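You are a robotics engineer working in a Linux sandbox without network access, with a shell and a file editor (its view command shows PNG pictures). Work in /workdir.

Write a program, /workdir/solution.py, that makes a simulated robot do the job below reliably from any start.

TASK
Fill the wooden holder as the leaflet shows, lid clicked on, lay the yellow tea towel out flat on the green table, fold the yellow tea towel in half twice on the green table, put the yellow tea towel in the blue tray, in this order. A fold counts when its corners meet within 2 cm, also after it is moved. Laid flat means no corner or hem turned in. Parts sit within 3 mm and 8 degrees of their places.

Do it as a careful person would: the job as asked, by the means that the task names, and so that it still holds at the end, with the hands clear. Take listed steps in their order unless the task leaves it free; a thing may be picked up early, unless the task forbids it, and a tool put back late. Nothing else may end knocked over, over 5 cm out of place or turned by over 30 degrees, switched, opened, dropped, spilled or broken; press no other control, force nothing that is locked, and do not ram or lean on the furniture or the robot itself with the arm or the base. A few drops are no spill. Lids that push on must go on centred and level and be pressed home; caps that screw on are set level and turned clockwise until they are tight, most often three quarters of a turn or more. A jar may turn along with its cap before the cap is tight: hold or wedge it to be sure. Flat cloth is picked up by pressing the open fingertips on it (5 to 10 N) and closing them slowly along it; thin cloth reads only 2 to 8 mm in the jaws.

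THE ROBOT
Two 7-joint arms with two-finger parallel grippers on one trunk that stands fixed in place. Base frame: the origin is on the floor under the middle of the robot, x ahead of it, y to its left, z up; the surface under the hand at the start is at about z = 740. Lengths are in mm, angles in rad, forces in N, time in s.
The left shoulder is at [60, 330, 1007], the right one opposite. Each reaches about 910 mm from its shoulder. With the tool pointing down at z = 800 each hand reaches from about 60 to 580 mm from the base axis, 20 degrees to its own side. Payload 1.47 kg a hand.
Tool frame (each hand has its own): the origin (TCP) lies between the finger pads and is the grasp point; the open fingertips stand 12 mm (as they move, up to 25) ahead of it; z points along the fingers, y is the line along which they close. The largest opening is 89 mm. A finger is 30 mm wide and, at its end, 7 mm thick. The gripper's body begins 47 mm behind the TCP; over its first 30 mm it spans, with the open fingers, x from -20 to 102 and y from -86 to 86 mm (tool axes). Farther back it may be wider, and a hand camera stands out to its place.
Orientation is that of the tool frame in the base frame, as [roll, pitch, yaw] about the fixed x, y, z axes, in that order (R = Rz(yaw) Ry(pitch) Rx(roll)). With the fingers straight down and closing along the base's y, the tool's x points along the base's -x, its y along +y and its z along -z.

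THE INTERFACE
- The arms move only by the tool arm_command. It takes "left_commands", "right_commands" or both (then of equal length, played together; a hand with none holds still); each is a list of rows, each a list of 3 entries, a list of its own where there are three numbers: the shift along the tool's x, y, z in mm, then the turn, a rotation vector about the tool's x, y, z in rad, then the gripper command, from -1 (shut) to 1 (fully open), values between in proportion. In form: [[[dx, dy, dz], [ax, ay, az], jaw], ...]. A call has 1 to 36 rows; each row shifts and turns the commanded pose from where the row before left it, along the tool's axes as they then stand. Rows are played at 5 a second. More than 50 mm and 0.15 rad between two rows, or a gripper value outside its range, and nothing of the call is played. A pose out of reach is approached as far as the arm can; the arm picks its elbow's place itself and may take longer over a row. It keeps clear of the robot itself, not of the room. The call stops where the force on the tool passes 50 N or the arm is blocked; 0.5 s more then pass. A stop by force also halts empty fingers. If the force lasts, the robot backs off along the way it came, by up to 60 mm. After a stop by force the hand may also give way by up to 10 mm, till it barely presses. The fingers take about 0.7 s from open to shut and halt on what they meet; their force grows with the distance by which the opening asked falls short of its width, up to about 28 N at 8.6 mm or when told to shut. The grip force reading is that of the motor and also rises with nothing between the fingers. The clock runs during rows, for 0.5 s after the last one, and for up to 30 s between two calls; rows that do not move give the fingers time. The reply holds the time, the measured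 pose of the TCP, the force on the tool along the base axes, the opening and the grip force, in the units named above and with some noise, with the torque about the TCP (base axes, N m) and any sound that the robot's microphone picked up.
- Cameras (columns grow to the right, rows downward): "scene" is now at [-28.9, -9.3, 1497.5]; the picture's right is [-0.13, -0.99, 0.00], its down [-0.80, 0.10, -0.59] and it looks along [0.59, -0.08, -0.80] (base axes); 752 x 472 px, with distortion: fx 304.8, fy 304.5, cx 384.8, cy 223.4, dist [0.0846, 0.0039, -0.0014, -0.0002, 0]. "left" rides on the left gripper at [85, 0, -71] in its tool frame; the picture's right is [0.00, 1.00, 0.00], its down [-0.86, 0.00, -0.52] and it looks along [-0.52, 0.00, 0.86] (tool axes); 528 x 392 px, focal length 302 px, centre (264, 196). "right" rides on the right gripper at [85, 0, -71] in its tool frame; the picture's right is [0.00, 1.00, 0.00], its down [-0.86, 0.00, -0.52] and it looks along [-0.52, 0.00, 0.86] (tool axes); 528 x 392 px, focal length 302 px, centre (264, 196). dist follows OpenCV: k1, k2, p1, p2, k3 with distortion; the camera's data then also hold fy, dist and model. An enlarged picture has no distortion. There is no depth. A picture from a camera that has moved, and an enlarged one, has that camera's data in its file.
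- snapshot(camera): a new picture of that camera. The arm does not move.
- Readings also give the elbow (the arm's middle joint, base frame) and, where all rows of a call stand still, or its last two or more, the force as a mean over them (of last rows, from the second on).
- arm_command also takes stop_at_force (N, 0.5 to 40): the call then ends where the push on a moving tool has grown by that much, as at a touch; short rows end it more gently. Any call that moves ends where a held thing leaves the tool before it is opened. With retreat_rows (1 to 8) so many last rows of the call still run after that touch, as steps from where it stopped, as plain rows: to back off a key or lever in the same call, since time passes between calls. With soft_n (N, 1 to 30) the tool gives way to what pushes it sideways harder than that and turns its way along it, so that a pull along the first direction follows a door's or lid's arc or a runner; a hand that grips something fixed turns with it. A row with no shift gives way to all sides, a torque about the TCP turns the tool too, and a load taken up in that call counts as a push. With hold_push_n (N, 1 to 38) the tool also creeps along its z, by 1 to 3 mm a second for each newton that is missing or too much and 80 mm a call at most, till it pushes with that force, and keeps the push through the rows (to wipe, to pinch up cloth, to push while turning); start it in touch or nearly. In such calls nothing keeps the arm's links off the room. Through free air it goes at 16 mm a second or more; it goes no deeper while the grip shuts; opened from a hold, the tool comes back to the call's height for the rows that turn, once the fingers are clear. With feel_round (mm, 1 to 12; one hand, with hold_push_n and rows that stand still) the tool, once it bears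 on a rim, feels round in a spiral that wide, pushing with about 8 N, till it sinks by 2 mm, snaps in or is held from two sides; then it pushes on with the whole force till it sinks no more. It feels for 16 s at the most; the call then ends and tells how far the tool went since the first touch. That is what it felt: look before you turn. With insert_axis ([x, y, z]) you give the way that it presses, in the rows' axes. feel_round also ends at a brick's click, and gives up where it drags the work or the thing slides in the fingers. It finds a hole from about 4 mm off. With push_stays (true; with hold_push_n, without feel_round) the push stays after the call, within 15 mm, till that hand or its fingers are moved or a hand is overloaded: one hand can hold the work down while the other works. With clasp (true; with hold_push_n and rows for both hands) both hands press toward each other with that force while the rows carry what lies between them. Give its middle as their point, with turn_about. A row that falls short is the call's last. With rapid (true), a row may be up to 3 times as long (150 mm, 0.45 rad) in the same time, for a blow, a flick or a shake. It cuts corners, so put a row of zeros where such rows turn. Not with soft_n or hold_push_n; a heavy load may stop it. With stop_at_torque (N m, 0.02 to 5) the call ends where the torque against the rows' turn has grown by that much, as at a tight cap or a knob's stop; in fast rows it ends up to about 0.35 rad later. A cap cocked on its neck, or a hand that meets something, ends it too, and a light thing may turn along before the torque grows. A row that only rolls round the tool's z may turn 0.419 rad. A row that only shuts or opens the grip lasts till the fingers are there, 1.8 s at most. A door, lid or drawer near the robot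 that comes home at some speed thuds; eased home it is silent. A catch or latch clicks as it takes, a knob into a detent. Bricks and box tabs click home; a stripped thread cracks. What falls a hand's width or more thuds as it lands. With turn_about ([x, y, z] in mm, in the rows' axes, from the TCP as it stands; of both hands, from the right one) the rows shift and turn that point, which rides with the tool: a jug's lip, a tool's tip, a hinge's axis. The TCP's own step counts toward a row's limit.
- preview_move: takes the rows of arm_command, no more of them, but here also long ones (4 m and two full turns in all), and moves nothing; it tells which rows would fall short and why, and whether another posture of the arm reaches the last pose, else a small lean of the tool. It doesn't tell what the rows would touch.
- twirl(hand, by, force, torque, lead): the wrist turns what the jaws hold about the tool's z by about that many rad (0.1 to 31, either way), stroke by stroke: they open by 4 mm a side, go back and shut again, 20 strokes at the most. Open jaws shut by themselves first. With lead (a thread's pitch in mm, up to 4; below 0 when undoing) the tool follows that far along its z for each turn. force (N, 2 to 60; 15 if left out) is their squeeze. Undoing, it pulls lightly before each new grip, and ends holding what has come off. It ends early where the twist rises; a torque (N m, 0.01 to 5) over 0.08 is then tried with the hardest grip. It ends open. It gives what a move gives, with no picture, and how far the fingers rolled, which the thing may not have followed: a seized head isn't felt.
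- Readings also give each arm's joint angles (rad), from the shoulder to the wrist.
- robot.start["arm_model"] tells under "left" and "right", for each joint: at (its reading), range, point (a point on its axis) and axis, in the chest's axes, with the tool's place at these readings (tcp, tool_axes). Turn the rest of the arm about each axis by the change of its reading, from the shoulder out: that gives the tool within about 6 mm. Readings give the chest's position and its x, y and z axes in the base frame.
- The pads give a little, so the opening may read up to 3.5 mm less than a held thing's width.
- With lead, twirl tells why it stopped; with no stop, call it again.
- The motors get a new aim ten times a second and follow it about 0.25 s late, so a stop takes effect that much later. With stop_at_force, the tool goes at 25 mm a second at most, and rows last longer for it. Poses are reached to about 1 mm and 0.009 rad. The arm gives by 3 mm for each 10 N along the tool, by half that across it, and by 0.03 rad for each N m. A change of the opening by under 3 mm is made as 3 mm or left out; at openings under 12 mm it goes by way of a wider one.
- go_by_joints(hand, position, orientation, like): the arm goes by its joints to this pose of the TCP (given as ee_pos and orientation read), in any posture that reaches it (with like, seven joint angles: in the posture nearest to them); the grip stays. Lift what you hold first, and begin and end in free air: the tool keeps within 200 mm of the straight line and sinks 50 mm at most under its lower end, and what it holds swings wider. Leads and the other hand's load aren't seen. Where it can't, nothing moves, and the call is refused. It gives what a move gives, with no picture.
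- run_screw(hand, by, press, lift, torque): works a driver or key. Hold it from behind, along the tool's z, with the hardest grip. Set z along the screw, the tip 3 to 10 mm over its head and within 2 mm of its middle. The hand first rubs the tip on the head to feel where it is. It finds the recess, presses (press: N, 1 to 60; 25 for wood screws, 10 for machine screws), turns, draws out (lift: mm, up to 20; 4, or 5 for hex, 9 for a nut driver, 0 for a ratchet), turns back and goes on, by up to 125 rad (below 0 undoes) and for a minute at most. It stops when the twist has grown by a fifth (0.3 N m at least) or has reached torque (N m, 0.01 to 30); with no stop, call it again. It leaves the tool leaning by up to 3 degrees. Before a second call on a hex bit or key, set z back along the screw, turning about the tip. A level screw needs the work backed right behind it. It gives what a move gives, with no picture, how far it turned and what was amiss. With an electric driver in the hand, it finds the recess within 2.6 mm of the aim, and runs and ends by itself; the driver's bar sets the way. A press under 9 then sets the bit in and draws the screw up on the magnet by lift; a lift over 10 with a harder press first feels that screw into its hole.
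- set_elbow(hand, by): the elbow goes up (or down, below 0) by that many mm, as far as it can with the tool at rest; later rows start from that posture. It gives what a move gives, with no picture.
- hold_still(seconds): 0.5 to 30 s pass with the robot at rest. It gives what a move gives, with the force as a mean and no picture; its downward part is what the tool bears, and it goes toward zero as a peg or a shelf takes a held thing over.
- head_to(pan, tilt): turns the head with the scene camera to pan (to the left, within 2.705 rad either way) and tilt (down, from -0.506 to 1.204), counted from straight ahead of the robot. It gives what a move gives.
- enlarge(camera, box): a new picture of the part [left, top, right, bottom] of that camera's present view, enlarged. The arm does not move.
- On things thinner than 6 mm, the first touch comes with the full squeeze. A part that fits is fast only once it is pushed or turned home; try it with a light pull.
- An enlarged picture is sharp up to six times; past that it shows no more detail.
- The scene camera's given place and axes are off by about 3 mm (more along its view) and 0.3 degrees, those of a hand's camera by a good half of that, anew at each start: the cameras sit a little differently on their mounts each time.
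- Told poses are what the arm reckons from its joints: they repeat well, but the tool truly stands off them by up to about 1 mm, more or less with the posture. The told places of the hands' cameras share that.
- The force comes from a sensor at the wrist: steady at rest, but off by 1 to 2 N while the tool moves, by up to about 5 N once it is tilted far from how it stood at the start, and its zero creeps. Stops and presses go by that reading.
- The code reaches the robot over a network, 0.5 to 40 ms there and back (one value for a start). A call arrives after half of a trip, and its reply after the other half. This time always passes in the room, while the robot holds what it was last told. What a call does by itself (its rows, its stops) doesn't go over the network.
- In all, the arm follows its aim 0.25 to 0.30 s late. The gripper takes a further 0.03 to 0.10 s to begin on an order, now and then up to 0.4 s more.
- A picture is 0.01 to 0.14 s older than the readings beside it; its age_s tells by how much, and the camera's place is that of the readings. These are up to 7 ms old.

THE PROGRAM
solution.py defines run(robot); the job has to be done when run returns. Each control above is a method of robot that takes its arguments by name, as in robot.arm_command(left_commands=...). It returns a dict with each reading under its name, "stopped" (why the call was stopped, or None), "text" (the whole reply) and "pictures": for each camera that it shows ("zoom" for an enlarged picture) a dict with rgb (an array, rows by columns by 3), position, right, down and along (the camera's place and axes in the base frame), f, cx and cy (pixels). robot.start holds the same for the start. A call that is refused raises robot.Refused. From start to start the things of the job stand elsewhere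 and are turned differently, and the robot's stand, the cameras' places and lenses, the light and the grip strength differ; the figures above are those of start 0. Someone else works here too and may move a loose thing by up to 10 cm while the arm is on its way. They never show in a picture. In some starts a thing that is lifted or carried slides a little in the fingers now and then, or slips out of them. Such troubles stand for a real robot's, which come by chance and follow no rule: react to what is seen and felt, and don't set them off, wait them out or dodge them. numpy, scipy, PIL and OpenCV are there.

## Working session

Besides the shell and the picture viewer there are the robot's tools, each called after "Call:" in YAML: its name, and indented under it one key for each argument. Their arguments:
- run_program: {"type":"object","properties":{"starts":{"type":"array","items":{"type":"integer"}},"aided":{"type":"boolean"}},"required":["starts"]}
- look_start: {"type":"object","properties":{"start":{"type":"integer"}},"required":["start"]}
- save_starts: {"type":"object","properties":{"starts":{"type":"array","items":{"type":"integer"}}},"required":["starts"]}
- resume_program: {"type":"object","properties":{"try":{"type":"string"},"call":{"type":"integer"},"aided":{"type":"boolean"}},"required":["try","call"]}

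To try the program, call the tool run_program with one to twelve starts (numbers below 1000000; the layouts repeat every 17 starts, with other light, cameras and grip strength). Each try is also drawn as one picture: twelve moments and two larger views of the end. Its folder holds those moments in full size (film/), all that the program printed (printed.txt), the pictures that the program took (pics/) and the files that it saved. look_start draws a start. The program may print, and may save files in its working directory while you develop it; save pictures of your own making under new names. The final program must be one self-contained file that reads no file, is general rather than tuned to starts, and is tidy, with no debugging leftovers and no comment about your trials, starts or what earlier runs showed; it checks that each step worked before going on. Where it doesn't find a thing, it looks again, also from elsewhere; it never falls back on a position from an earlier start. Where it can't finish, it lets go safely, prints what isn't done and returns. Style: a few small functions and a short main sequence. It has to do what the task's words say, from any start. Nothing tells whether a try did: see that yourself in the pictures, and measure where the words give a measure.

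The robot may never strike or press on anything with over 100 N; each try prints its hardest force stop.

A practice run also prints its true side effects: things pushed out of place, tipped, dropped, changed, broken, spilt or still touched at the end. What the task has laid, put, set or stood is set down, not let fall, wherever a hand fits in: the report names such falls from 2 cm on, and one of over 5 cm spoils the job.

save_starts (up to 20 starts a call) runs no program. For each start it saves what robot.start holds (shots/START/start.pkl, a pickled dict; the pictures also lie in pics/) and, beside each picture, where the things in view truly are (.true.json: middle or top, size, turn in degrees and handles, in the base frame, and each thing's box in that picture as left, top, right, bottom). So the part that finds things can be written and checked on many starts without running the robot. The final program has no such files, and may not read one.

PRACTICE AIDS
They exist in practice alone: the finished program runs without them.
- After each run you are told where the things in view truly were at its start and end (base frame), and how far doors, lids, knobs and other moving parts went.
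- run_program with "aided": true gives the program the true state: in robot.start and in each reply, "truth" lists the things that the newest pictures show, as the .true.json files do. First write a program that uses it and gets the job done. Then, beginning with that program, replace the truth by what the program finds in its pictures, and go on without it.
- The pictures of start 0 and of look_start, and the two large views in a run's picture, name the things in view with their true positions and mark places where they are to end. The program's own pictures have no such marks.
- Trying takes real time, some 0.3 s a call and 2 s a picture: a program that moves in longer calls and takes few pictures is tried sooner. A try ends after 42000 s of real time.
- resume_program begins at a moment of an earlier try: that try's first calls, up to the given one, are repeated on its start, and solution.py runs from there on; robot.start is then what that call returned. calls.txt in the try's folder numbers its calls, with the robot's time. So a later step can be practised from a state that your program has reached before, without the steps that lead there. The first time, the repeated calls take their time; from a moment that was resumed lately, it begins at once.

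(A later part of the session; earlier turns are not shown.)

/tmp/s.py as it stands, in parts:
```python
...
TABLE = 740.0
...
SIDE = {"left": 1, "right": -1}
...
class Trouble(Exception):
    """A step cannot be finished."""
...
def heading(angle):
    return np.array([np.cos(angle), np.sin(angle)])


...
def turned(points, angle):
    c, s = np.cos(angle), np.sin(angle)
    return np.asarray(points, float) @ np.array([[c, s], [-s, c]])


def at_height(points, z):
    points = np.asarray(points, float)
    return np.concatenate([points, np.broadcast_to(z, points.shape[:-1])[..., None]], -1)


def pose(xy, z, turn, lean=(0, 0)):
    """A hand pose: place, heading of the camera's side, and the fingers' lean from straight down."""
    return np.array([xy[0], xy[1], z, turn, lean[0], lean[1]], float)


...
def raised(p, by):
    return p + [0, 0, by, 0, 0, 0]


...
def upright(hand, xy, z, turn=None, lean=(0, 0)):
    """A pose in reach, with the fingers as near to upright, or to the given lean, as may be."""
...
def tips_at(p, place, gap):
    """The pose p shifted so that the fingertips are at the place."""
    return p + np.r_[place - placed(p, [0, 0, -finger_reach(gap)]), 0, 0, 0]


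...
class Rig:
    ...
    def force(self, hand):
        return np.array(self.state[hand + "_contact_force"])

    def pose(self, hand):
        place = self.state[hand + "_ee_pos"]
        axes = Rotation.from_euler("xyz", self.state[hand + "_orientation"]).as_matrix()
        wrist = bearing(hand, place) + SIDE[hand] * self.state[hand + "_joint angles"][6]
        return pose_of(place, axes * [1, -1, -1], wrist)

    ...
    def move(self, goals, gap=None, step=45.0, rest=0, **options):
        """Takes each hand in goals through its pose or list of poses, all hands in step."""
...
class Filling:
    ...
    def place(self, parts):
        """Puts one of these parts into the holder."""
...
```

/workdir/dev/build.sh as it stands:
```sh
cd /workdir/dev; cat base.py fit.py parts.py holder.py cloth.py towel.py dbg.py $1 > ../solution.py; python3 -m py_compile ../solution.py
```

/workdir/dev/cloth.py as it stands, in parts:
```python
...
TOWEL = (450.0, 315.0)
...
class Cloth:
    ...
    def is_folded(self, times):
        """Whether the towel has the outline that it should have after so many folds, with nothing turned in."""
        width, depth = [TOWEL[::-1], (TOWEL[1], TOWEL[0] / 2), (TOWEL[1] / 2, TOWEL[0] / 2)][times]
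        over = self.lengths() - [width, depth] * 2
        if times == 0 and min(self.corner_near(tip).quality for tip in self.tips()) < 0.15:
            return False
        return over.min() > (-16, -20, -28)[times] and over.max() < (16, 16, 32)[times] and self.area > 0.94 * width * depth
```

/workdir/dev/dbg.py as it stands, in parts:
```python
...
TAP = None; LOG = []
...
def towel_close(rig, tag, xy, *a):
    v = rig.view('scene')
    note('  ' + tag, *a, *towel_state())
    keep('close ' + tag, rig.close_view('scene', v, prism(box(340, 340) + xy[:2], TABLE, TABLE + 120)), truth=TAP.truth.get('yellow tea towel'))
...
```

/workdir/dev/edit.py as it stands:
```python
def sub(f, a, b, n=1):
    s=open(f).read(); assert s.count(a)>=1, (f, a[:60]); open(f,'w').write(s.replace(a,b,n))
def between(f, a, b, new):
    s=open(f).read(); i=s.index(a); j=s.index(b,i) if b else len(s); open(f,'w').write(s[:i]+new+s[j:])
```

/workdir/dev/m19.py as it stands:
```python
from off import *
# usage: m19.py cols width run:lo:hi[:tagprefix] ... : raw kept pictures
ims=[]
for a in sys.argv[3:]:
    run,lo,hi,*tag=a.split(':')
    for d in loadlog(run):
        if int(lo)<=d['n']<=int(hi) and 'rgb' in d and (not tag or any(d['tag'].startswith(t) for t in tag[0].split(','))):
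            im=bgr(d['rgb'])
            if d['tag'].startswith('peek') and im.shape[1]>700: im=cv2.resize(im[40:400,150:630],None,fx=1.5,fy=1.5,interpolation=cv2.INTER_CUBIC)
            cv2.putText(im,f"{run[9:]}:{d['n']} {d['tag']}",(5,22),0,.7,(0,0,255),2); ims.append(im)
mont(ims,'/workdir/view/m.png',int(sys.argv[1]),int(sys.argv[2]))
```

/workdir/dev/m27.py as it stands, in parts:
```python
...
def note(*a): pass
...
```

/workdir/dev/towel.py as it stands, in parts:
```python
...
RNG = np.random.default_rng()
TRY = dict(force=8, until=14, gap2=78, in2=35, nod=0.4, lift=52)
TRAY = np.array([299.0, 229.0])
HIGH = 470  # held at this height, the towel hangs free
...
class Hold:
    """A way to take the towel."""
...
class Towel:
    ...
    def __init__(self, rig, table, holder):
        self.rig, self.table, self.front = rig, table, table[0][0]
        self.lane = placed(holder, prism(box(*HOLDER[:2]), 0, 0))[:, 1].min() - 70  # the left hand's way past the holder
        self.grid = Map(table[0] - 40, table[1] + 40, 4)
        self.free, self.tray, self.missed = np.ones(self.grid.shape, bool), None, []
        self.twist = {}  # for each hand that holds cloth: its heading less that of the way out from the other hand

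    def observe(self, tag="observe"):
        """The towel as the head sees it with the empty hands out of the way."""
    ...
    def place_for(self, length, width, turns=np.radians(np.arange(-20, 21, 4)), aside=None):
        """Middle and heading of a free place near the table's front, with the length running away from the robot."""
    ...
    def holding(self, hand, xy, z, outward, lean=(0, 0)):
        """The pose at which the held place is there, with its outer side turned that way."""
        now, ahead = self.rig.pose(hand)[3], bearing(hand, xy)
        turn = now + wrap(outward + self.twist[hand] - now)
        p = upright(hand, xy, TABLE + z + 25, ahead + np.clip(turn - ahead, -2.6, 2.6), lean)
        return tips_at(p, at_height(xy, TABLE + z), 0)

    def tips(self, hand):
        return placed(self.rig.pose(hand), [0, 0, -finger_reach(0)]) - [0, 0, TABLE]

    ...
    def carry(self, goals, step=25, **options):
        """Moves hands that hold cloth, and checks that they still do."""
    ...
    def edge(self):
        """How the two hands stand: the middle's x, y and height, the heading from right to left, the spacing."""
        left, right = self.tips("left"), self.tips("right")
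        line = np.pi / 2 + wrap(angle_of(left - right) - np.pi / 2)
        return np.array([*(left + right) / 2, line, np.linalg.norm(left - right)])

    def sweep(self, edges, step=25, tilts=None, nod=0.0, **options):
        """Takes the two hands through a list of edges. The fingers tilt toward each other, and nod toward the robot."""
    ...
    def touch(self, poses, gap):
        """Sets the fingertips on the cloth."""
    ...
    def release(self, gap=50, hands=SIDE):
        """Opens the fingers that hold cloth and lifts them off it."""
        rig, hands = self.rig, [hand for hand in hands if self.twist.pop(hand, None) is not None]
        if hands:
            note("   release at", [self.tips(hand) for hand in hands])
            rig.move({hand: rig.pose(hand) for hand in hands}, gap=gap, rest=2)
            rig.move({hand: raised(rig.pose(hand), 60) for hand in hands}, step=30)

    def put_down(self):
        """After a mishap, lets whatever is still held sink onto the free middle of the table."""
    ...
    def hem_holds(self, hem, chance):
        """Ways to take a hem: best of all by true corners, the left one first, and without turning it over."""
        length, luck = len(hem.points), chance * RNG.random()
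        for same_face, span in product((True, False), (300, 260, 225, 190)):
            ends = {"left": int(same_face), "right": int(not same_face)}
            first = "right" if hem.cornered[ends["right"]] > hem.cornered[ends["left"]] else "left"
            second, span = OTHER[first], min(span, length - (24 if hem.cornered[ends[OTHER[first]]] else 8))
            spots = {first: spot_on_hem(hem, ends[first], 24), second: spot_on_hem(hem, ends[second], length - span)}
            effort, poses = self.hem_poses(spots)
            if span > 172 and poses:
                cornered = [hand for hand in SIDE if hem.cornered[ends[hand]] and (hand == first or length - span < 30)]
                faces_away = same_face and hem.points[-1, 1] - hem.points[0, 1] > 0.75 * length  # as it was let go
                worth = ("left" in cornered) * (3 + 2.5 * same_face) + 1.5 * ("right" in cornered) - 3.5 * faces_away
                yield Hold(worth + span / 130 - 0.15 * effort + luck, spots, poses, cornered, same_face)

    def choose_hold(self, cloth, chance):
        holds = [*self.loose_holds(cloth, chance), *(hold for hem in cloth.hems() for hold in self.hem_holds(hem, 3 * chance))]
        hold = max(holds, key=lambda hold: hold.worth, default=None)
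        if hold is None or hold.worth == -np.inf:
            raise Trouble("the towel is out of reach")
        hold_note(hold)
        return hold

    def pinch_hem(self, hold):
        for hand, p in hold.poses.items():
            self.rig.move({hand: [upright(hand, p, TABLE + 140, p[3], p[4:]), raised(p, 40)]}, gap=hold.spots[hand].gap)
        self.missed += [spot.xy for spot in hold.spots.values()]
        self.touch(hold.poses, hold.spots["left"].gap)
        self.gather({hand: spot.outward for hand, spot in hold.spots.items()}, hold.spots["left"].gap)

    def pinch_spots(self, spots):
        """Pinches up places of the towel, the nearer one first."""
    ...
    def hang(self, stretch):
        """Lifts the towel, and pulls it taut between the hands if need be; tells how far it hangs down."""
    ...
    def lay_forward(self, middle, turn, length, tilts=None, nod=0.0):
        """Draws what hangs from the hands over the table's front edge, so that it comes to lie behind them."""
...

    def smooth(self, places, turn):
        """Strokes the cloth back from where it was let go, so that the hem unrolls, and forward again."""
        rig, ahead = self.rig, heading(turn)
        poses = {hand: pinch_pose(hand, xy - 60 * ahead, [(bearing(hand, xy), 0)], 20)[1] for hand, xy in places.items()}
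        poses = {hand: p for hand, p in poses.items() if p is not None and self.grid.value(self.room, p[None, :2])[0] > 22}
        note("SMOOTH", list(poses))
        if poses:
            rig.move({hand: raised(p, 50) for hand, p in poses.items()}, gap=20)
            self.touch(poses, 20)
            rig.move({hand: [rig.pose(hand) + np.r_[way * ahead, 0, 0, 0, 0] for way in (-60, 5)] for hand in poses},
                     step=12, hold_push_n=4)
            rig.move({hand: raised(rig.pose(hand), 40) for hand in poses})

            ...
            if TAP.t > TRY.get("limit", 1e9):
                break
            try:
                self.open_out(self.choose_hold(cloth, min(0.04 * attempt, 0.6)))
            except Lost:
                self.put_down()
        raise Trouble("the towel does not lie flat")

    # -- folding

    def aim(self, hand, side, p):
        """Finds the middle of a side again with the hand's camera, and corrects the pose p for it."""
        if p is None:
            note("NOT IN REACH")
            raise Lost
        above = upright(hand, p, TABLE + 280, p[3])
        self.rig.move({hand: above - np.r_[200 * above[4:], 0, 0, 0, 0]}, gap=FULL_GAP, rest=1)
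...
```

View /workdir/runs/034_start69/film.png

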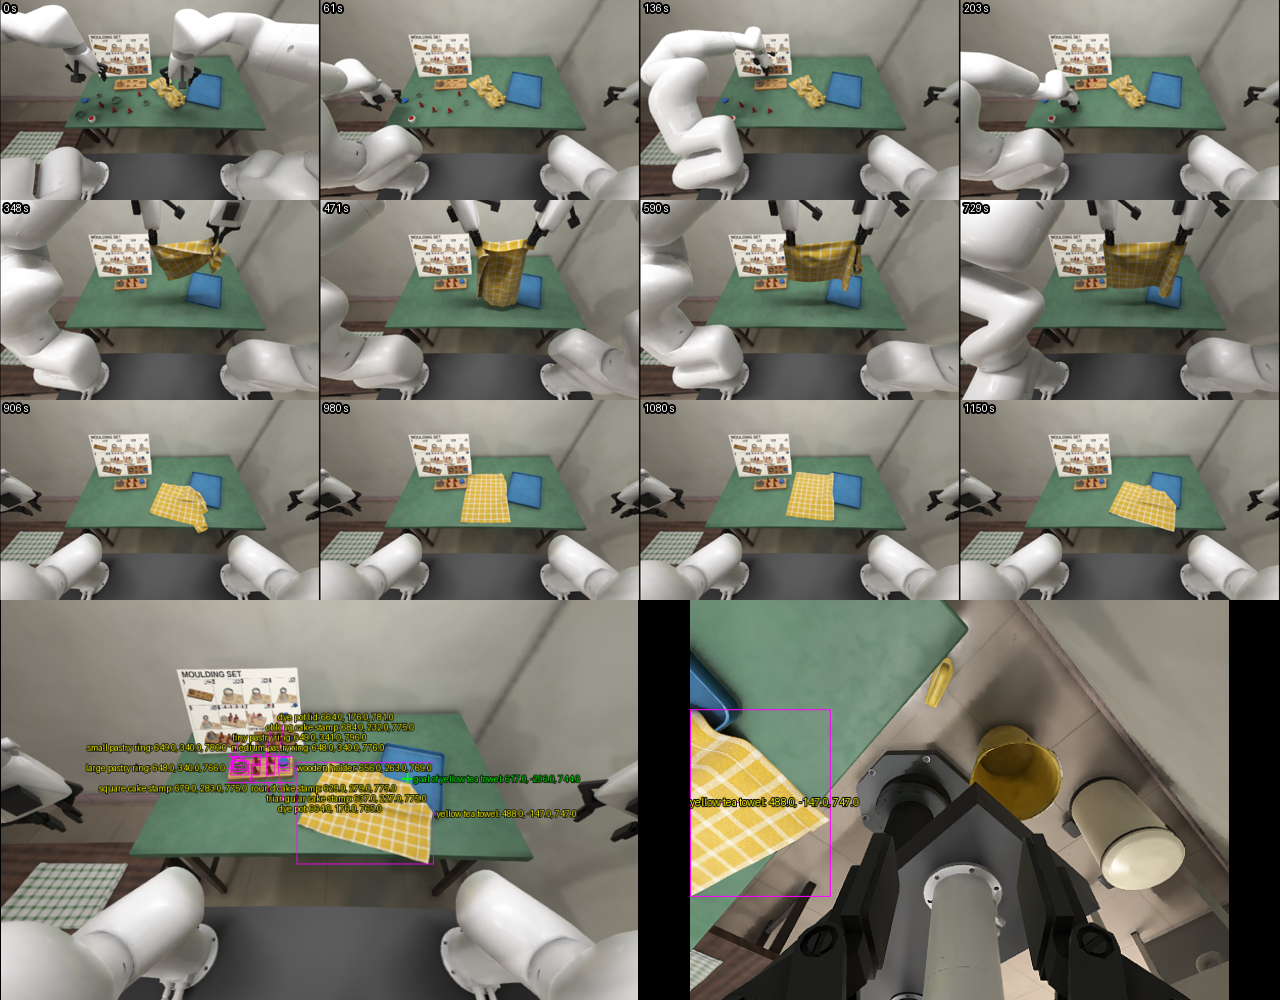

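```bash
cd /workdir/dev; cp towel.py towel5.py; python3 - <<'E'
from edit import *
f='towel.py'
between(f,'    def smooth(self, places, turn):','    # -- folding','''    def lay_flat(self):
        """Lays the hanging towel down from its free hem on, till the held hem hangs over the table's front edge.

        Then the fingertips slide it forward to its place, and the edge straightens what the pinches have creased.
        """
        rig, (middle, turn) = self.rig, self.place_for(*TOWEL)
        line, spacing, ahead = turn + np.pi / 2, self.edge()[4], heading(turn)
        brink = middle - (middle[0] - self.front) / ahead[0] * ahead
        way = [[*(brink + far * ahead), z, line, spacing] for far, z in [(370, HIGH), (370, 415), (290, 375), (-60, 15), (-70, -15)]]
        self.sweep(way[:1], rest=4)
        self.sweep(way[1:], 15)
        self.release()
        towel_close(rig, "overhang", brink + 150 * ahead)
        start, poses = brink + 285 * ahead, {}
        shift = middle + 180 * ahead - start
        for hand, side in SIDE.items():
            xy = start + 112 * side * heading(line)
            p = upright(hand, xy + shift, TABLE + 60)
            poses[hand] = tips_at(p, at_height(xy, TABLE + 15 * np.linalg.norm(p[4:])), 0)
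        rig.move({hand: raised(p, 60) for hand, p in poses.items()}, gap=0)
        self.touch(poses, 0)
        rig.move({hand: rig.pose(hand) for hand in SIDE}, rest=2, hold_push_n=TRY["slide"])
        rig.move({hand: rig.pose(hand) + np.r_[shift, 0, 0, 0, 0] for hand in SIDE}, step=10, hold_push_n=TRY["slide"])
        note("SLID", [rig.pose(hand) - poses[hand] for hand in SIDE], [rig.force(hand) for hand in SIDE])
        rig.move({hand: raised(rig.pose(hand), 60) for hand in SIDE}, step=20)

    def open_out(self, hold, ready):
        """Lifts the towel and lays it out, handy for the next hold; if it is ready for that, flat in its place."""
        self.pinch_hem(hold) if hold.poses else self.pinch_spots(hold.spots)
        self.missed.clear()
        if len(self.twist) == 1:
            hand, = self.twist
            self.carry({hand: self.holding(hand, self.tips(hand)[:2], 200, SIDE[hand] * np.pi / 2)})
            return self.put_down()
        drop = self.hang(stretch=not hold.poses)
        if ready and drop > 350 and len(hold.cornered) == 2 and not hold.same_face:
            note("released")
            return self.lay_flat()
        if hold.poses and hold.cornered and drop > 350:
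            length, lane, turn = TOWEL[0], 85, -0.12
        elif hold.poses and "left" in hold.cornered:
            length, lane, turn = TOWEL[1], 5, -0.25
        else:
            length, lane, turn = min(drop + 70, TOWEL[0]), 140, 0
        left = np.array([self.front + 300, min(lane, self.lane)])
        self.lay_forward(left + turned([length / 2 - 262, -self.edge()[4] / 2], turn), turn, length)
        self.release()
        self.turned_over = bool(hold.poses) and not hold.same_face

    def spread(self):
        """Works from any place to a corner and along the hems to a short one, and by that lays the towel out flat."""
        for attempt in range(30):
            cloth = self.observe()
            if cloth.is_folded(0):
                return cloth
            if TAP.t > TRY.get("limit", 1e9):
                break
            ready, self.turned_over = self.turned_over and cloth.area > 0.88 * np.prod(TOWEL), False
            try:
                self.open_out(self.choose_hold(cloth, min(0.04 * attempt, 0.6)), ready)
            except Lost:
                self.put_down()
        raise Trouble("the towel does not lie flat")

''')
sub(f,"nod=0.4, lift=52)","nod=0.4, lift=52, slide=6)")
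sub(f,"        self.twist = {}  #","        self.turned_over = False  # whether it was last laid with the held hem on top, which then opens as it hangs\n        self.twist = {}  #")
sub(f,"(300, 260, 225, 190)","(300, 260, 225, 200)")
sub(f,"if span > 172 and poses","if span > 192 and poses")
sub(f,'''worth = ("left" in cornered) * (3 + 2.5 * same_face) + 1.5 * ("right" in cornered) - 3.5 * faces_away''',
 '''worth = ("left" in cornered) * (3 + same_face) + 1.5 * ("right" in cornered) - 3.5 * faces_away - TRY["long"] * (length > 335)''')
sub(f,"slide=6)","slide=6, long=2)")
sub('cloth.py',"(TOWEL[1] / 2, TOWEL[0] / 2)][times]","(TOWEL[0] / 2, TOWEL[1] / 2)][times]")
E
python3 m27.py 8 034_start69 034_start72 034_start74 034_start77 2>&1 | tail -3
```

```text
(no output)
```

View /workdir/view/m.png

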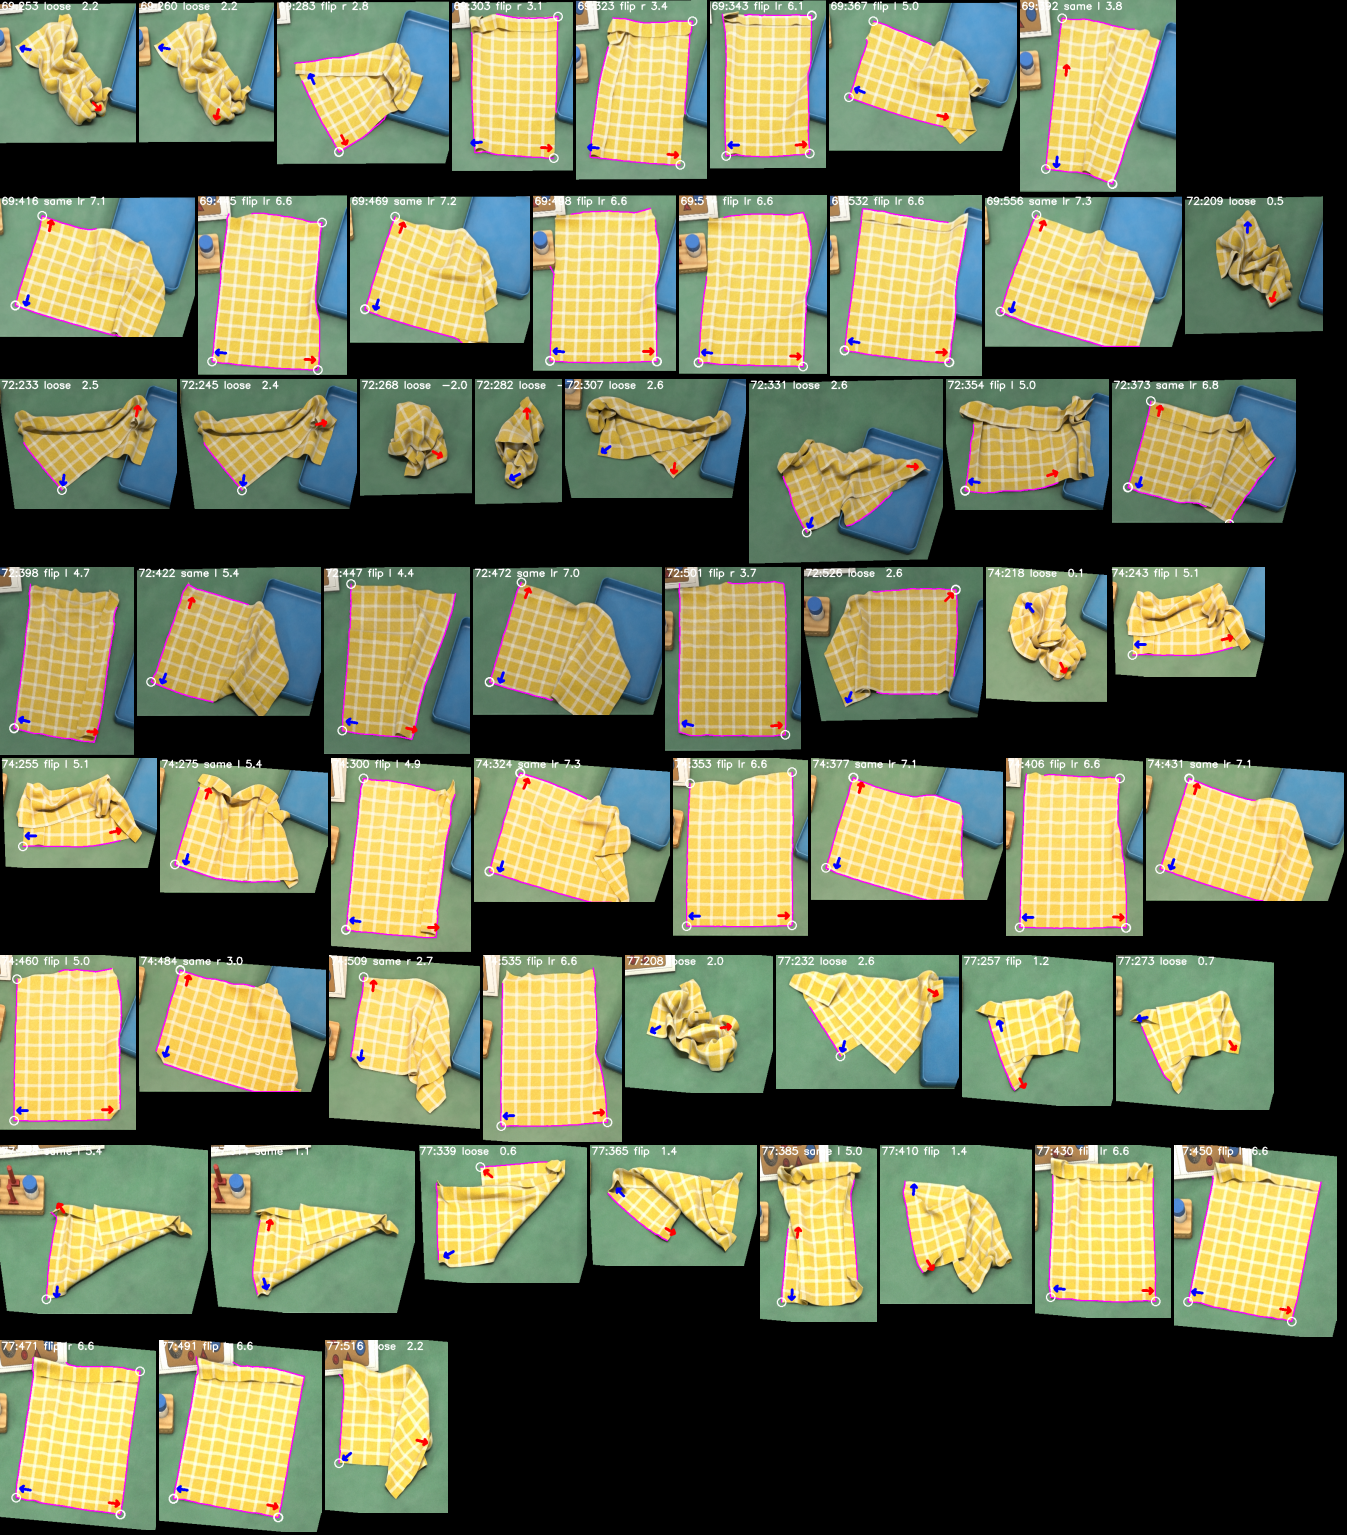

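```bash
cd /workdir/dev; python3 - <<'E'
from edit import *
f='towel.py'
sub(f,'''                worth = ("left" in cornered) * (3 + same_face) + 1.5 * ("right" in cornered) - 3.5 * faces_away - TRY["long"] * (length > 335)
                yield Hold(worth + span''','''                worth = 3 + same_face + 0.3 * ("right" in cornered) if "left" in cornered else 1.5 * len(cornered)
                worth += 2.5 * (abs(length - TOWEL[1]) < 19) - 3.5 * faces_away
                yield Hold(worth + span''')
sub(f,", long=2)",")")
sub(f,"best of all by true corners, the left one first, and without turning it over.","best of all a whole short one, by true corners, the left one first.")
E
python3 m27.py 9 034_start69 034_start72 034_start74 034_start78 034_start82  2>&1 | tail -3; cp ../view/m.png ../view/m2.png; python3 m19.py 3 520 034_start71:35:66 034_start80:15:30; sed -n '/SLIPPED/,$p' ../runs/034_start71/notes.txt | cut -c1-330;  sed -n '/SLIPPED/,$p' ../runs/034_start80/notes.txt | cut -c1-330 | head -12
```

```text
[35 45s] SLIPPED 38.7 [582.5 461.1] stopped in row 7 (left hand): the held thing left the tool; the commanded pose is now the measured one
[38 48s] holder [615.32 385.02 739.84   4.75   0.     0.  ] [615.57 386.45 739.35   4.75   0.     0.  ]
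[39 48s] seated? medium ring [ 6.38 -4.97 13.84  0.    0.15  0.01] 0.4
[41 49s] fallen [606.28 461.28 738.07   3.67   0.01  -0.02] 0.6 [{'name': 'medium pastry ring', 'centre': [552.0, 428.0, 760.0], 'size': [49.0, 49.0, 16.0], 'yaw': 72.0, 'tilt': 33, 'foot_top_z': [735.0, 784.0]}]
[43 52s] fallen [614.05 459.6  762.98   0.     0.14  -0.08] 0.56 [{'name': 'medium pastry ring', 'centre': [552.0, 428.0, 760.0], 'size': [49.0, 49.0, 16.0], 'yaw': 72.0, 'tilt': 33, 'foot_top_z': [735.0, 784.0]}]
[47 62s] EMPTY 42.5
[51 67s] nothing at [614.05 459.6 ] medium ring
[53 69s] nothing at [539.76 177.75] medium ring
[66 85s] TROUBLE the medium ring is nowhere to be seen
[17 24s] SLIPPED 47.9 [609.7 291.6] stopped in row 7 (left hand): the held thing left the tool; the commanded pose is now the measured one
[20 25s] fallen [608.55 257.23 739.01   0.     0.01  -0.04] 0.62 [{'name': 'large pastry ring', 'centre': [609.0, 257.0, 748.0], 'size': [58.0, 58.0, 16.0], 'yaw': -28.0, 'tilt': 0, 'foot_top_z': [740.0, 756.0]}]
[22 28s] fallen [607.45 257.27 738.01   1.57  -0.03  -0.04] 0.81 [{'name': 'large pastry ring', 'centre': [609.0, 257.0, 748.0], 'size': [58.0, 58.0, 16.0], 'yaw': -28.0, 'tilt': 0, 'foot_top_z': [740.0, 756.0]}]
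[25 31s] inspect large ring [608.17 257.75 738.14   0.  ] 0.86
[27 33s] pregrasp [-0.14  0.12  0.    0.  ] 0.66 [-0.13  0.    0.  ]
[28 34s] BUMP
[32 37s] inspect large ring [608.02 257.71 738.37   0.  ] 0.84
[34 38s] pregrasp [-0.16  0.14  0.    0.  ] 0.69 [-0.13  0.    0.  ]
[35 40s] BUMP
[39 42s] inspect large ring [608.1  257.78 738.45   0.  ] 0.86
[41 44s] pregrasp [-0.47  0.12  0.    0.  ] 0.7 [-0.13  0.    0.  ]
[42 46s] BUMP
```

View /workdir/view/m2.png

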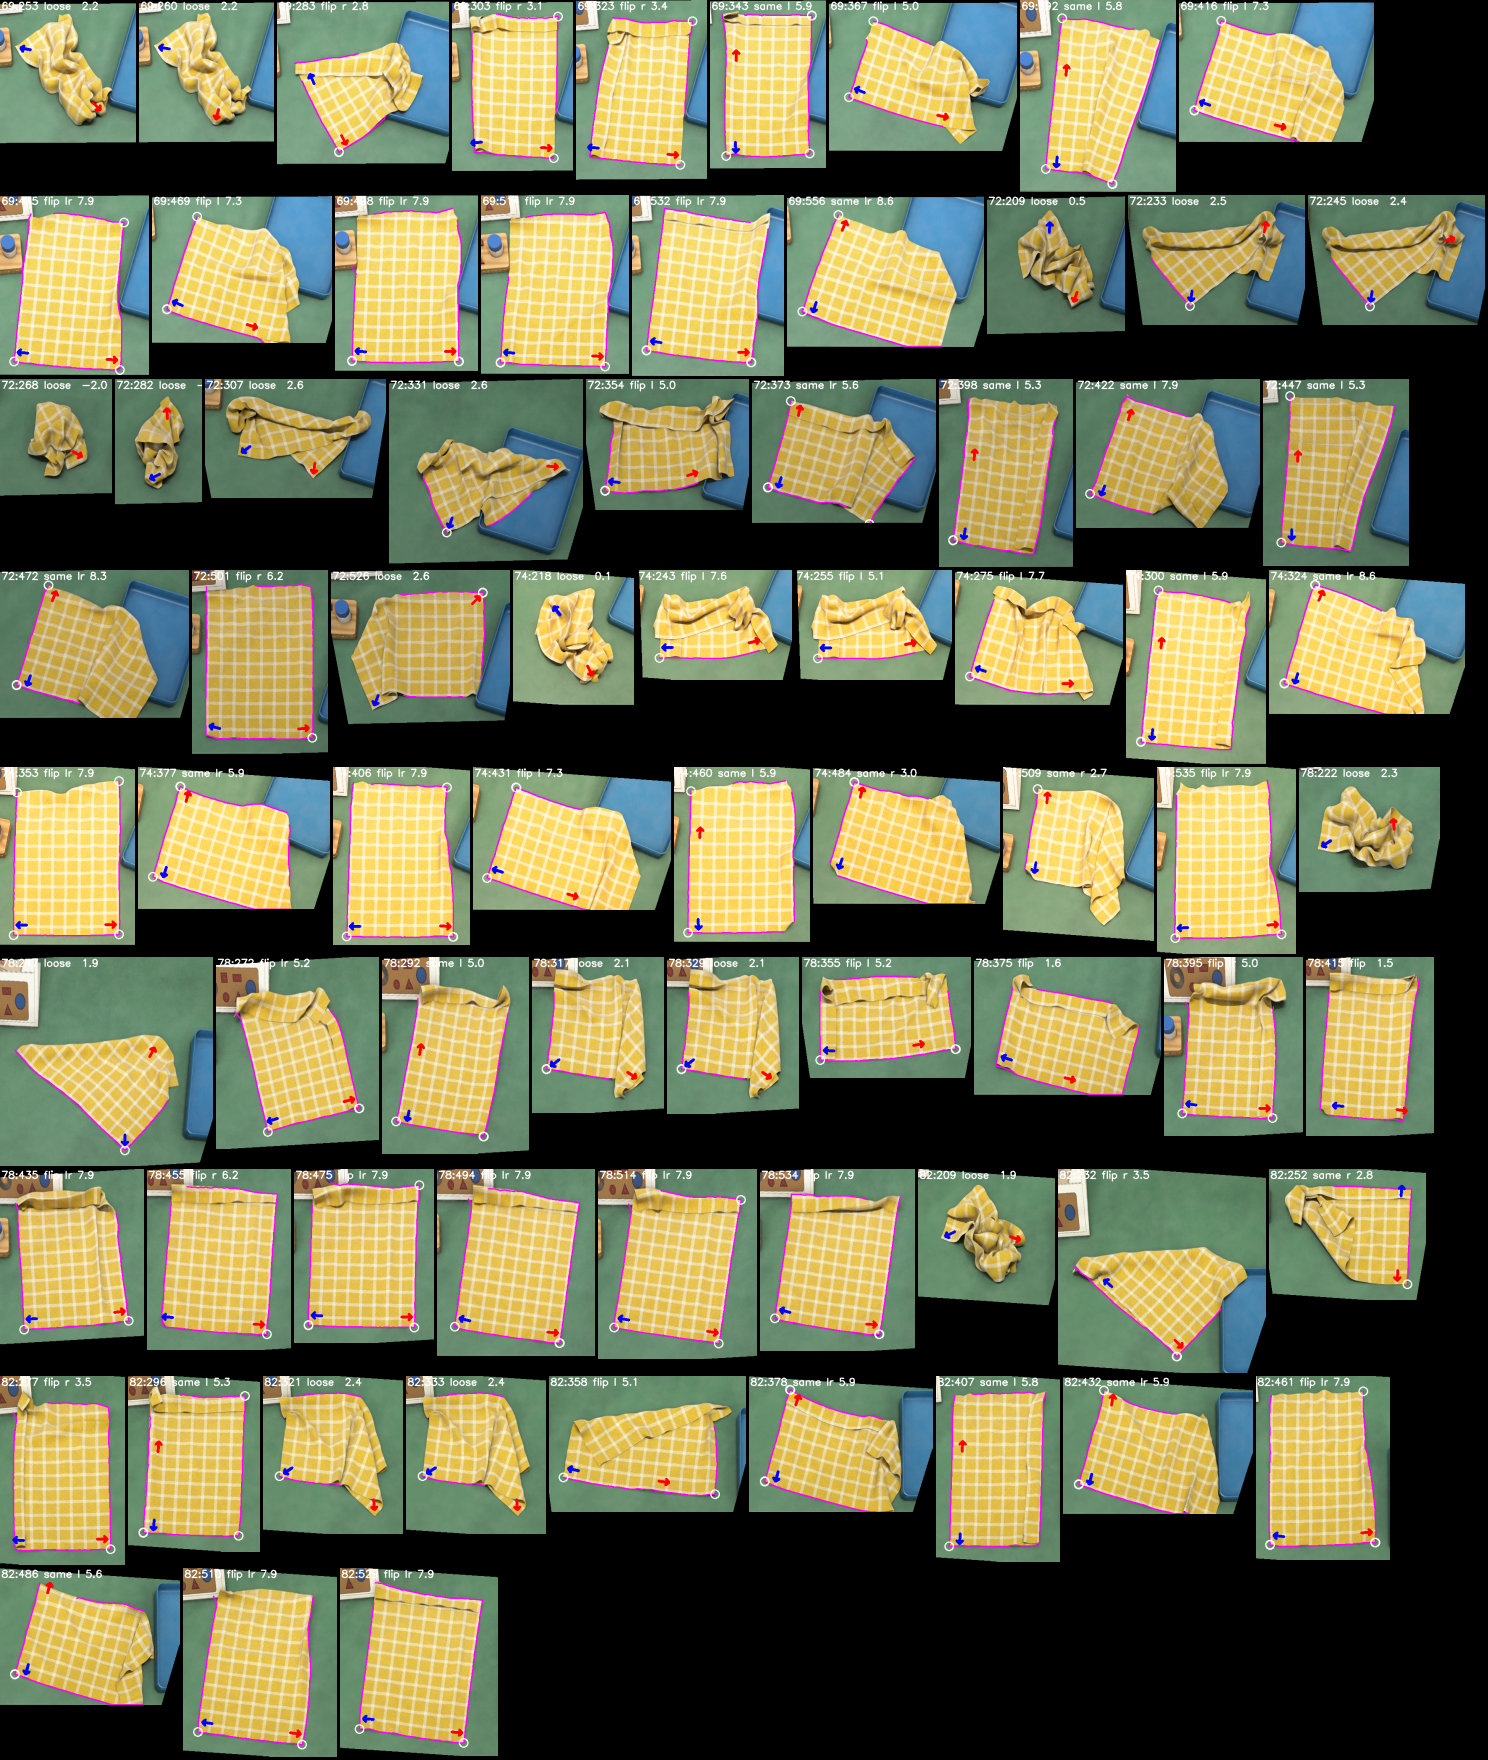

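View /workdir/view/m.png

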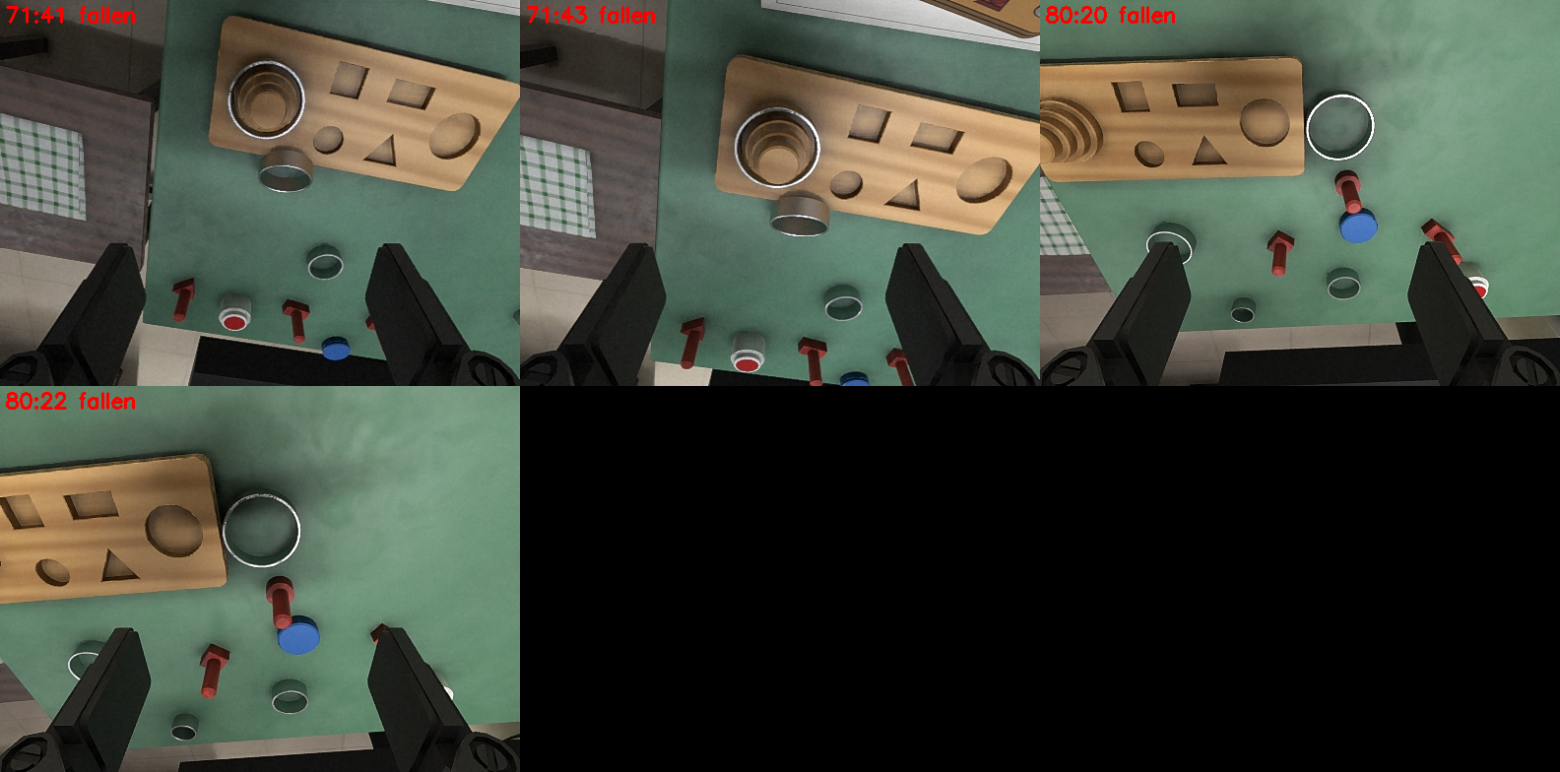

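```bash
cd /workdir/dev; python3 - <<'E'
from edit import *
sub('towel.py','worth = 3 + same_face + 0.3 * ("right" in cornered) if "left" in cornered else 1.5 * len(cornered)','worth = [0, 3 + same_face if "left" in cornered else 1.5, 3.3 + 3 * same_face][len(cornered)]')
E
cd ../runs; for f in $(grep -l SLIPPED */notes.txt); do echo "== $f $(grep -c 'PART1 DONE' $f)"; grep -A9 SLIPPED $f | grep -E "SLIPPED|fallen|seated|TROUBLE|EMPTY|BUMP|inspect" | sed -e "s/stopped in.*//; s/'size.*'tilt/ tilt/; s/'foot.*//" | cut -c1-170 | head -12; done; ls -d */ | wc -l; grep -l "PART1" */notes.txt | wc -l
```

```text
== 008_start0/notes.txt 0
[38 45s] SLIPPED 38.9
[56 67s] TROUBLE the medium ring is nowhere to be seen
== 008_start13/notes.txt 0
[38 44s] SLIPPED 38.9
[58 65s] TROUBLE the medium ring is nowhere to be seen
== 008_start3/notes.txt 0
[38 45s] SLIPPED 38.9
[42 47s] inspect medium ring [460.47 442.45 737.89   0.  ] 0.96
[62 67s] inspect small ring [446.1  347.66 737.75   0.  ] 0.94
== 009_start2/notes.txt 1
[71 92s] SLIPPED 20.7 [614.2 289.6] 
[74 94s] fallen [588.73 247.66 749.2    3.14  -0.76  -0.23] 0.56 [{'name': 'tiny pastry ring', 'centre': [597.0, 253.0, 748.0],  tilt': 0, 
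[76 97s] fallen [596.31 249.81 740.41   2.62  -0.06  -0.03] 0.84 [{'name': 'tiny pastry ring', 'centre': [597.0, 253.0, 748.0],  tilt': 0, 
[79 100s] inspect tiny ring [597.38 250.56 740.73   0.  ] 0.84
[97 121s] inspect triangular stamp [461.89 555.97 741.27   1.64] 1.0
== 009_start9/notes.txt 0
[246 290s] SLIPPED 30.0 [660.5 474.7] 
[249 292s] fallen [658.68 469.81 743.53   3.67  -0.23  -0.1 ] 0.65 [{'name': 'dye pot', 'centre': [662.0, 471.0, 755.0],  tilt': 0, 
[251 295s] fallen [662.68 472.11 738.47   3.14  -0.     0.01] 0.87 [{'name': 'dye pot', 'centre': [662.0, 471.0, 755.0],  tilt': 0, 
[254 298s] inspect dye pot [662.78 471.77 739.45   0.  ] 0.84
[272 320s] inspect lid [488.76 265.62 739.55   0.  ] 0.95
== 010_start6/notes.txt 1
[35 43s] SLIPPED 38.4 [523.9 470.6] 
[38 45s] fallen [536.59 475.38 741.05   3.67  -0.    -0.  ] 0.55 [{'name': 'medium pastry ring', 'centre': [536.0, 474.0, 748.0],  tilt': 0, 
[40 48s] fallen [536.57 475.07 739.9    0.    -0.01  -0.  ] 0.71 [{'name': 'medium pastry ring', 'centre': [536.0, 474.0, 748.0],  tilt': 0, 
[43 50s] inspect medium ring [536.18 474.86 738.26   0.  ] 0.95
[61 72s] inspect small ring [358.85 222.17 737.6    0.  ] 0.9
[194 236s] SLIPPED 30.0 [478.1 287.9] 
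[197 238s] fallen [432.47 317.17 735.4    0.     0.04  -0.01] 0.82 [{'name': 'dye pot lid', 'centre': [433.0, 316.0, 746.0],  tilt': 0, 
[199 241s] fallen [432.63 316.75 736.21   0.    -0.1    0.02] 0.97 [{'name': 'dye pot lid', 'centre': [433.0, 316.0, 746.0],  tilt': 0, 
[202 243s] inspect lid [433.7  316.55 737.39   0.  ] 0.99
[208 251s] SLIPPED 33.1 [434.6 316.8] None
[211 253s] fallen [448.24 340.8  736.38   5.24  -0.19   0.02] 1.0 [{'name': 'dye pot lid', 'centre': [450.0, 339.0, 746.0],  tilt': 0, 
[213 256s] fallen [448.45 340.51 735.64   5.76  -0.14   0.01] 0.94 [{'name': 'dye pot lid', 'centre': [450.0, 339.0, 746.0],  tilt': 0, 
== 010_start7/notes.txt 1
[16 22s] SLIPPED 48.1 [514.4 339.4] 
[19 24s] fallen [516.76 340.36 738.21   0.52  -0.01   0.  ] 0.63 [{'name': 'large pastry ring', 'centre': [519.0, 339.0, 748.0],  tilt': 0, 
[21 27s] fallen [516.71 340.25 737.58   5.24  -0.02  -0.  ] 0.88 [{'name': 'large pastry ring', 'centre': [519.0, 339.0, 748.0],  tilt': 0, 
[24 29s] inspect large ring [516.3  340.13 736.37   0.  ] 0.91
[42 50s] inspect medium ring [617.17 484.97 736.18   0.  ] 0.89
== 026_start17/notes.txt 1
[52 65s] SLIPPED 29.4 [553.5 498.8] 
[55 67s] fallen [556.16 495.74 746.39   2.09  -0.02  -0.01] 0.5 [{'name': 'small pastry ring', 'centre': [554.0, 496.0, 748.0],  tilt': 0, 
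[57 70s] fallen [555.58 495.55 743.39   0.    -0.02  -0.  ] 0.5 [{'name': 'small pastry ring', 'centre': [554.0, 496.0, 748.0],  tilt': 0, 
[60 72s] inspect small ring [553.92 495.06 738.84   0.  ] 0.91
[78 95s] inspect tiny ring [486.79 332.99 738.2    0.  ] 0.86
== 026_start21/notes.txt 0
[52 68s] SLIPPED 29.7 [557.1 506.4] 
[55 70s] fallen [557.13 516.5  743.3    0.    -0.02  -0.01] 0.5 [{'name': 'small pastry ring', 'centre': [559.0, 519.0, 748.0],  tilt': 0, 
[57 73s] fallen [556.92 516.33 741.6    5.24  -0.02  -0.01] 0.53 [{'name': 'small pastry ring', 'centre': [559.0, 519.0, 748.0],  tilt': 0, 
[60 75s] inspect small ring [555.68 516.   737.71   0.  ] 0.91
[78 97s] inspect tiny ring [480.76 247.21 737.26   0.  ] 0.88
== 026_start22/notes.txt 1
[16 24s] SLIPPED 48.0 [528.5 385.3] 
[19 26s] fallen [537.75 365.13 746.18   2.09  -0.01  -0.01] 0.5 [{'name': 'large pastry ring', 'centre': [535.0, 366.0, 748.0],  tilt': 0, 
[21 29s] fallen [537.25 364.65 744.79   4.19  -0.02  -0.  ] 0.51 [{'name': 'large pastry ring', 'centre': [535.0, 366.0, 748.0],  tilt': 0, 
[24 31s] inspect large ring [536.74 364.59 743.39   0.  ] 0.86
[42 54s] inspect medium ring [653.07 469.84 743.58   0.  ] 0.88
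== 026_start33/notes.txt 1
[71 89s] SLIPPED 20.4 [494.8 230.1] 
[74 91s] fallen [384.78 212.76 737.89   5.24   0.08  -0.06] 0.5 [{'name': 'tiny pastry ring', 'centre': [388.0, 215.0, 748.0],  tilt': 0, 
[76 94s] fallen [390.9  214.14 744.85   0.52   0.12   0.04] 0.61 [{'name': 'tiny pastry ring', 'centre': [388.0, 215.0, 748.0],  tilt': 0, 
[80 104s] EMPTY 21.1
[85 108s] inspect tiny ring [389.07 211.61 740.71   0.  ] 0.71
== 029_start41/notes.txt 0
[35 44s] SLIPPED 38.7 [626.1 448.9] 
[38 46s] fallen [622.54 473.49 740.35   0.     0.07  -0.  ] 0.7 [{'name': 'medium pastry ring', 'centre': [624.0, 476.0, 748.0],  tilt': 0, 
[40 50s] fallen [620.44 473.94 738.12   2.09  -0.02   0.02] 0.88 [{'name': 'medium pastry ring', 'centre': [624.0, 476.0, 748.0],  tilt': 0, 
[43 52s] inspect medium ring [620.97 473.62 738.27   0.  ] 0.94
[61 72s] inspect small ring [533.45 258.61 737.64   0.  ] 0.89
== 029_start46/notes.txt 1
[70 89s] SLIPPED 20.7 [368.9 382.5] 
[73 91s] fallen [377.5  356.44 744.94   2.09  -0.02  -0.01] 0.5 [{'name': 'tiny pastry ring', 'centre': [375.0, 354.0, 748.0],  tilt': 180, 
[75 94s] fallen [377.   355.37 741.99   0.    -0.03   0.01] 0.5 [{'name': 'tiny pastry ring', 'centre': [375.0, 354.0, 748.0],  tilt': 180, 
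[78 97s] inspect tiny ring [375.01 354.97 736.8    0.  ] 1.0
[96 119s] inspect square stamp [477.33 322.85 738.35   0.89] 1.0
== 033_start55/notes.txt 1
[71 90s] SLIPPED 20.8 [594.7 312.1] 
[74 92s] fallen [565.55 276.01 741.93   0.     0.05  -0.  ] 0.47 [{'name': 'tiny pastry ring', 'centre': [564.0, 276.0, 748.0],  tilt': 0, 
[76 96s] fallen [562.74 275.65 741.71   5.24  -0.06  -0.01] 0.53 [{'name': 'tiny pastry ring', 'centre': [564.0, 276.0, 748.0],  tilt': 0, 
[79 99s] inspect tiny ring [561.79 275.89 737.57   0.  ] 0.9
[97 120s] inspect triangular stamp [492.52 520.03 738.47   1.74] 1.0
== 033_start59/notes.txt 1
[214 245s] SLIPPED 30.0 [561.6 281.7] 
[218 247s] seated? dye pot [-2.41 -4.4  -4.62  0.   -0.05 -0.07] 0.5
[220 249s] fallen [559.45 280.52 742.88   3.14  -0.05   0.02] 0.79 [{'name': 'dye pot', 'centre': [564.0, 283.0, 765.0],  tilt': 0, 
[222 252s] fallen [562.39 279.73 748.27   3.14  -0.04   0.01] 0.89 [{'name': 'dye pot', 'centre': [564.0, 283.0, 765.0],  tilt': 0, 
[235 273s] inspect dye pot [343.16 132.97 737.17   0.  ] 0.9
== 033_start62/notes.txt 1
[183 212s] SLIPPED 23.7 [518.4  87. ] None
[186 215s] fallen [518.32  87.32 737.23   2.07  -0.    -0.  ] 1.0 [{'name': 'oblong cake stamp', 'centre': [520.0, 86.0, 765.0],  tilt': 0, 
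[188 218s] fallen [518.94  87.11 739.22   2.06  -0.    -0.  ] 1.0 [{'name': 'oblong cake stamp', 'centre': [520.0, 86.0, 765.0],  tilt': 0, 
[191 220s] inspect oblong stamp [519.36  86.74 740.91   2.06] 1.0
[209 242s] inspect round stamp [653.03 121.98 740.45   0.  ] 0.98
== 034_start69/notes.txt 1
[81 98s] SLIPPED 20.7 [550.4 466.2] 
[84 100s] fallen [552.82 462.08 745.34   1.05   0.07   0.01] 0.51 [{'name': 'tiny pastry ring', 'centre': [549.0, 463.0, 748.0],  tilt': 180, 
[86 103s] fallen [551.27 461.66 743.15   0.    -0.02  -0.01] 0.5 [{'name': 'tiny pastry ring', 'centre': [549.0, 463.0, 748.0],  tilt': 180, 
[89 105s] inspect tiny ring [549.79 461.34 739.47   0.  ] 1.0
[107 125s] inspect square stamp [559.24 184.57 740.2    0.47] 1.0
[191 226s] SLIPPED 29.6 [357.9 444.7] 
[194 228s] fallen [350.43 478.9  734.38   4.19   0.02  -0.02] 0.72 [{'name': 'dye pot', 'centre': [351.0, 480.0, 755.0],  tilt': 0, 
[196 231s] fallen [350.3  478.84 735.29   3.14   0.01   0.02] 0.67 [{'name': 'dye pot', 'centre': [351.0, 480.0, 755.0],  tilt': 0, 
[199 233s] inspect dye pot [351.17 479.14 738.82   0.  ] 0.89
[217 259s] inspect lid [505.96 549.38 738.97   0.  ] 0.98
== 034_start71/notes.txt 0
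[35 45s] SLIPPED 38.7 [582.5 461.1] 
[39 48s] seated? medium ring [ 6.38 -4.97 13.84  0.    0.15  0.01] 0.4
[41 49s] fallen [606.28 461.28 738.07   3.67   0.01  -0.02] 0.6 [{'name': 'medium pastry ring', 'centre': [552.0, 428.0, 760.0],  tilt': 33, 
[43 52s] fallen [614.05 459.6  762.98   0.     0.14  -0.08] 0.56 [{'name': 'medium pastry ring', 'centre': [552.0, 428.0, 760.0],  tilt': 33, 
[47 62s] EMPTY 42.5
[66 85s] TROUBLE the medium ring is nowhere to be seen
== 034_start78/notes.txt 1
[70 89s] SLIPPED 20.8 [460.6  17.9] 
[73 90s] fallen [478.56  72.77 742.17   4.71  -0.    -0.04] 0.54 [{'name': 'tiny pastry ring', 'centre': [477.0, 72.0, 748.0],  tilt': 180, 
[75 93s] fallen [478.53  74.09 742.06   1.05  -0.02   0.01] 0.51 [{'name': 'tiny pastry ring', 'centre': [477.0, 72.0, 748.0],  tilt': 180, 
[78 96s] inspect tiny ring [477.83  74.01 739.07   0.  ] 0.99
[96 118s] inspect oblong stamp [526.07 243.41 738.86   0.3 ] 1.0
== 034_start80/notes.txt 0
[17 24s] SLIPPED 47.9 [609.7 291.6] 
[20 25s] fallen [608.55 257.23 739.01   0.     0.01  -0.04] 0.62 [{'name': 'large pastry ring', 'centre': [609.0, 257.0, 748.0],  tilt': 0, 
[22 28s] fallen [607.45 257.27 738.01   1.57  -0.03  -0.04] 0.81 [{'name': 'large pastry ring', 'centre': [609.0, 257.0, 748.0],  tilt': 0, 
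[25 31s] inspect large ring [608.17 257.75 738.14   0.  ] 0.86
[28 34s] BUMP
[32 37s] inspect large ring [608.02 257.71 738.37   0.  ] 0.84
[35 40s] BUMP
[39 42s] inspect large ring [608.1  257.78 738.45   0.  ] 0.86
110
63
```

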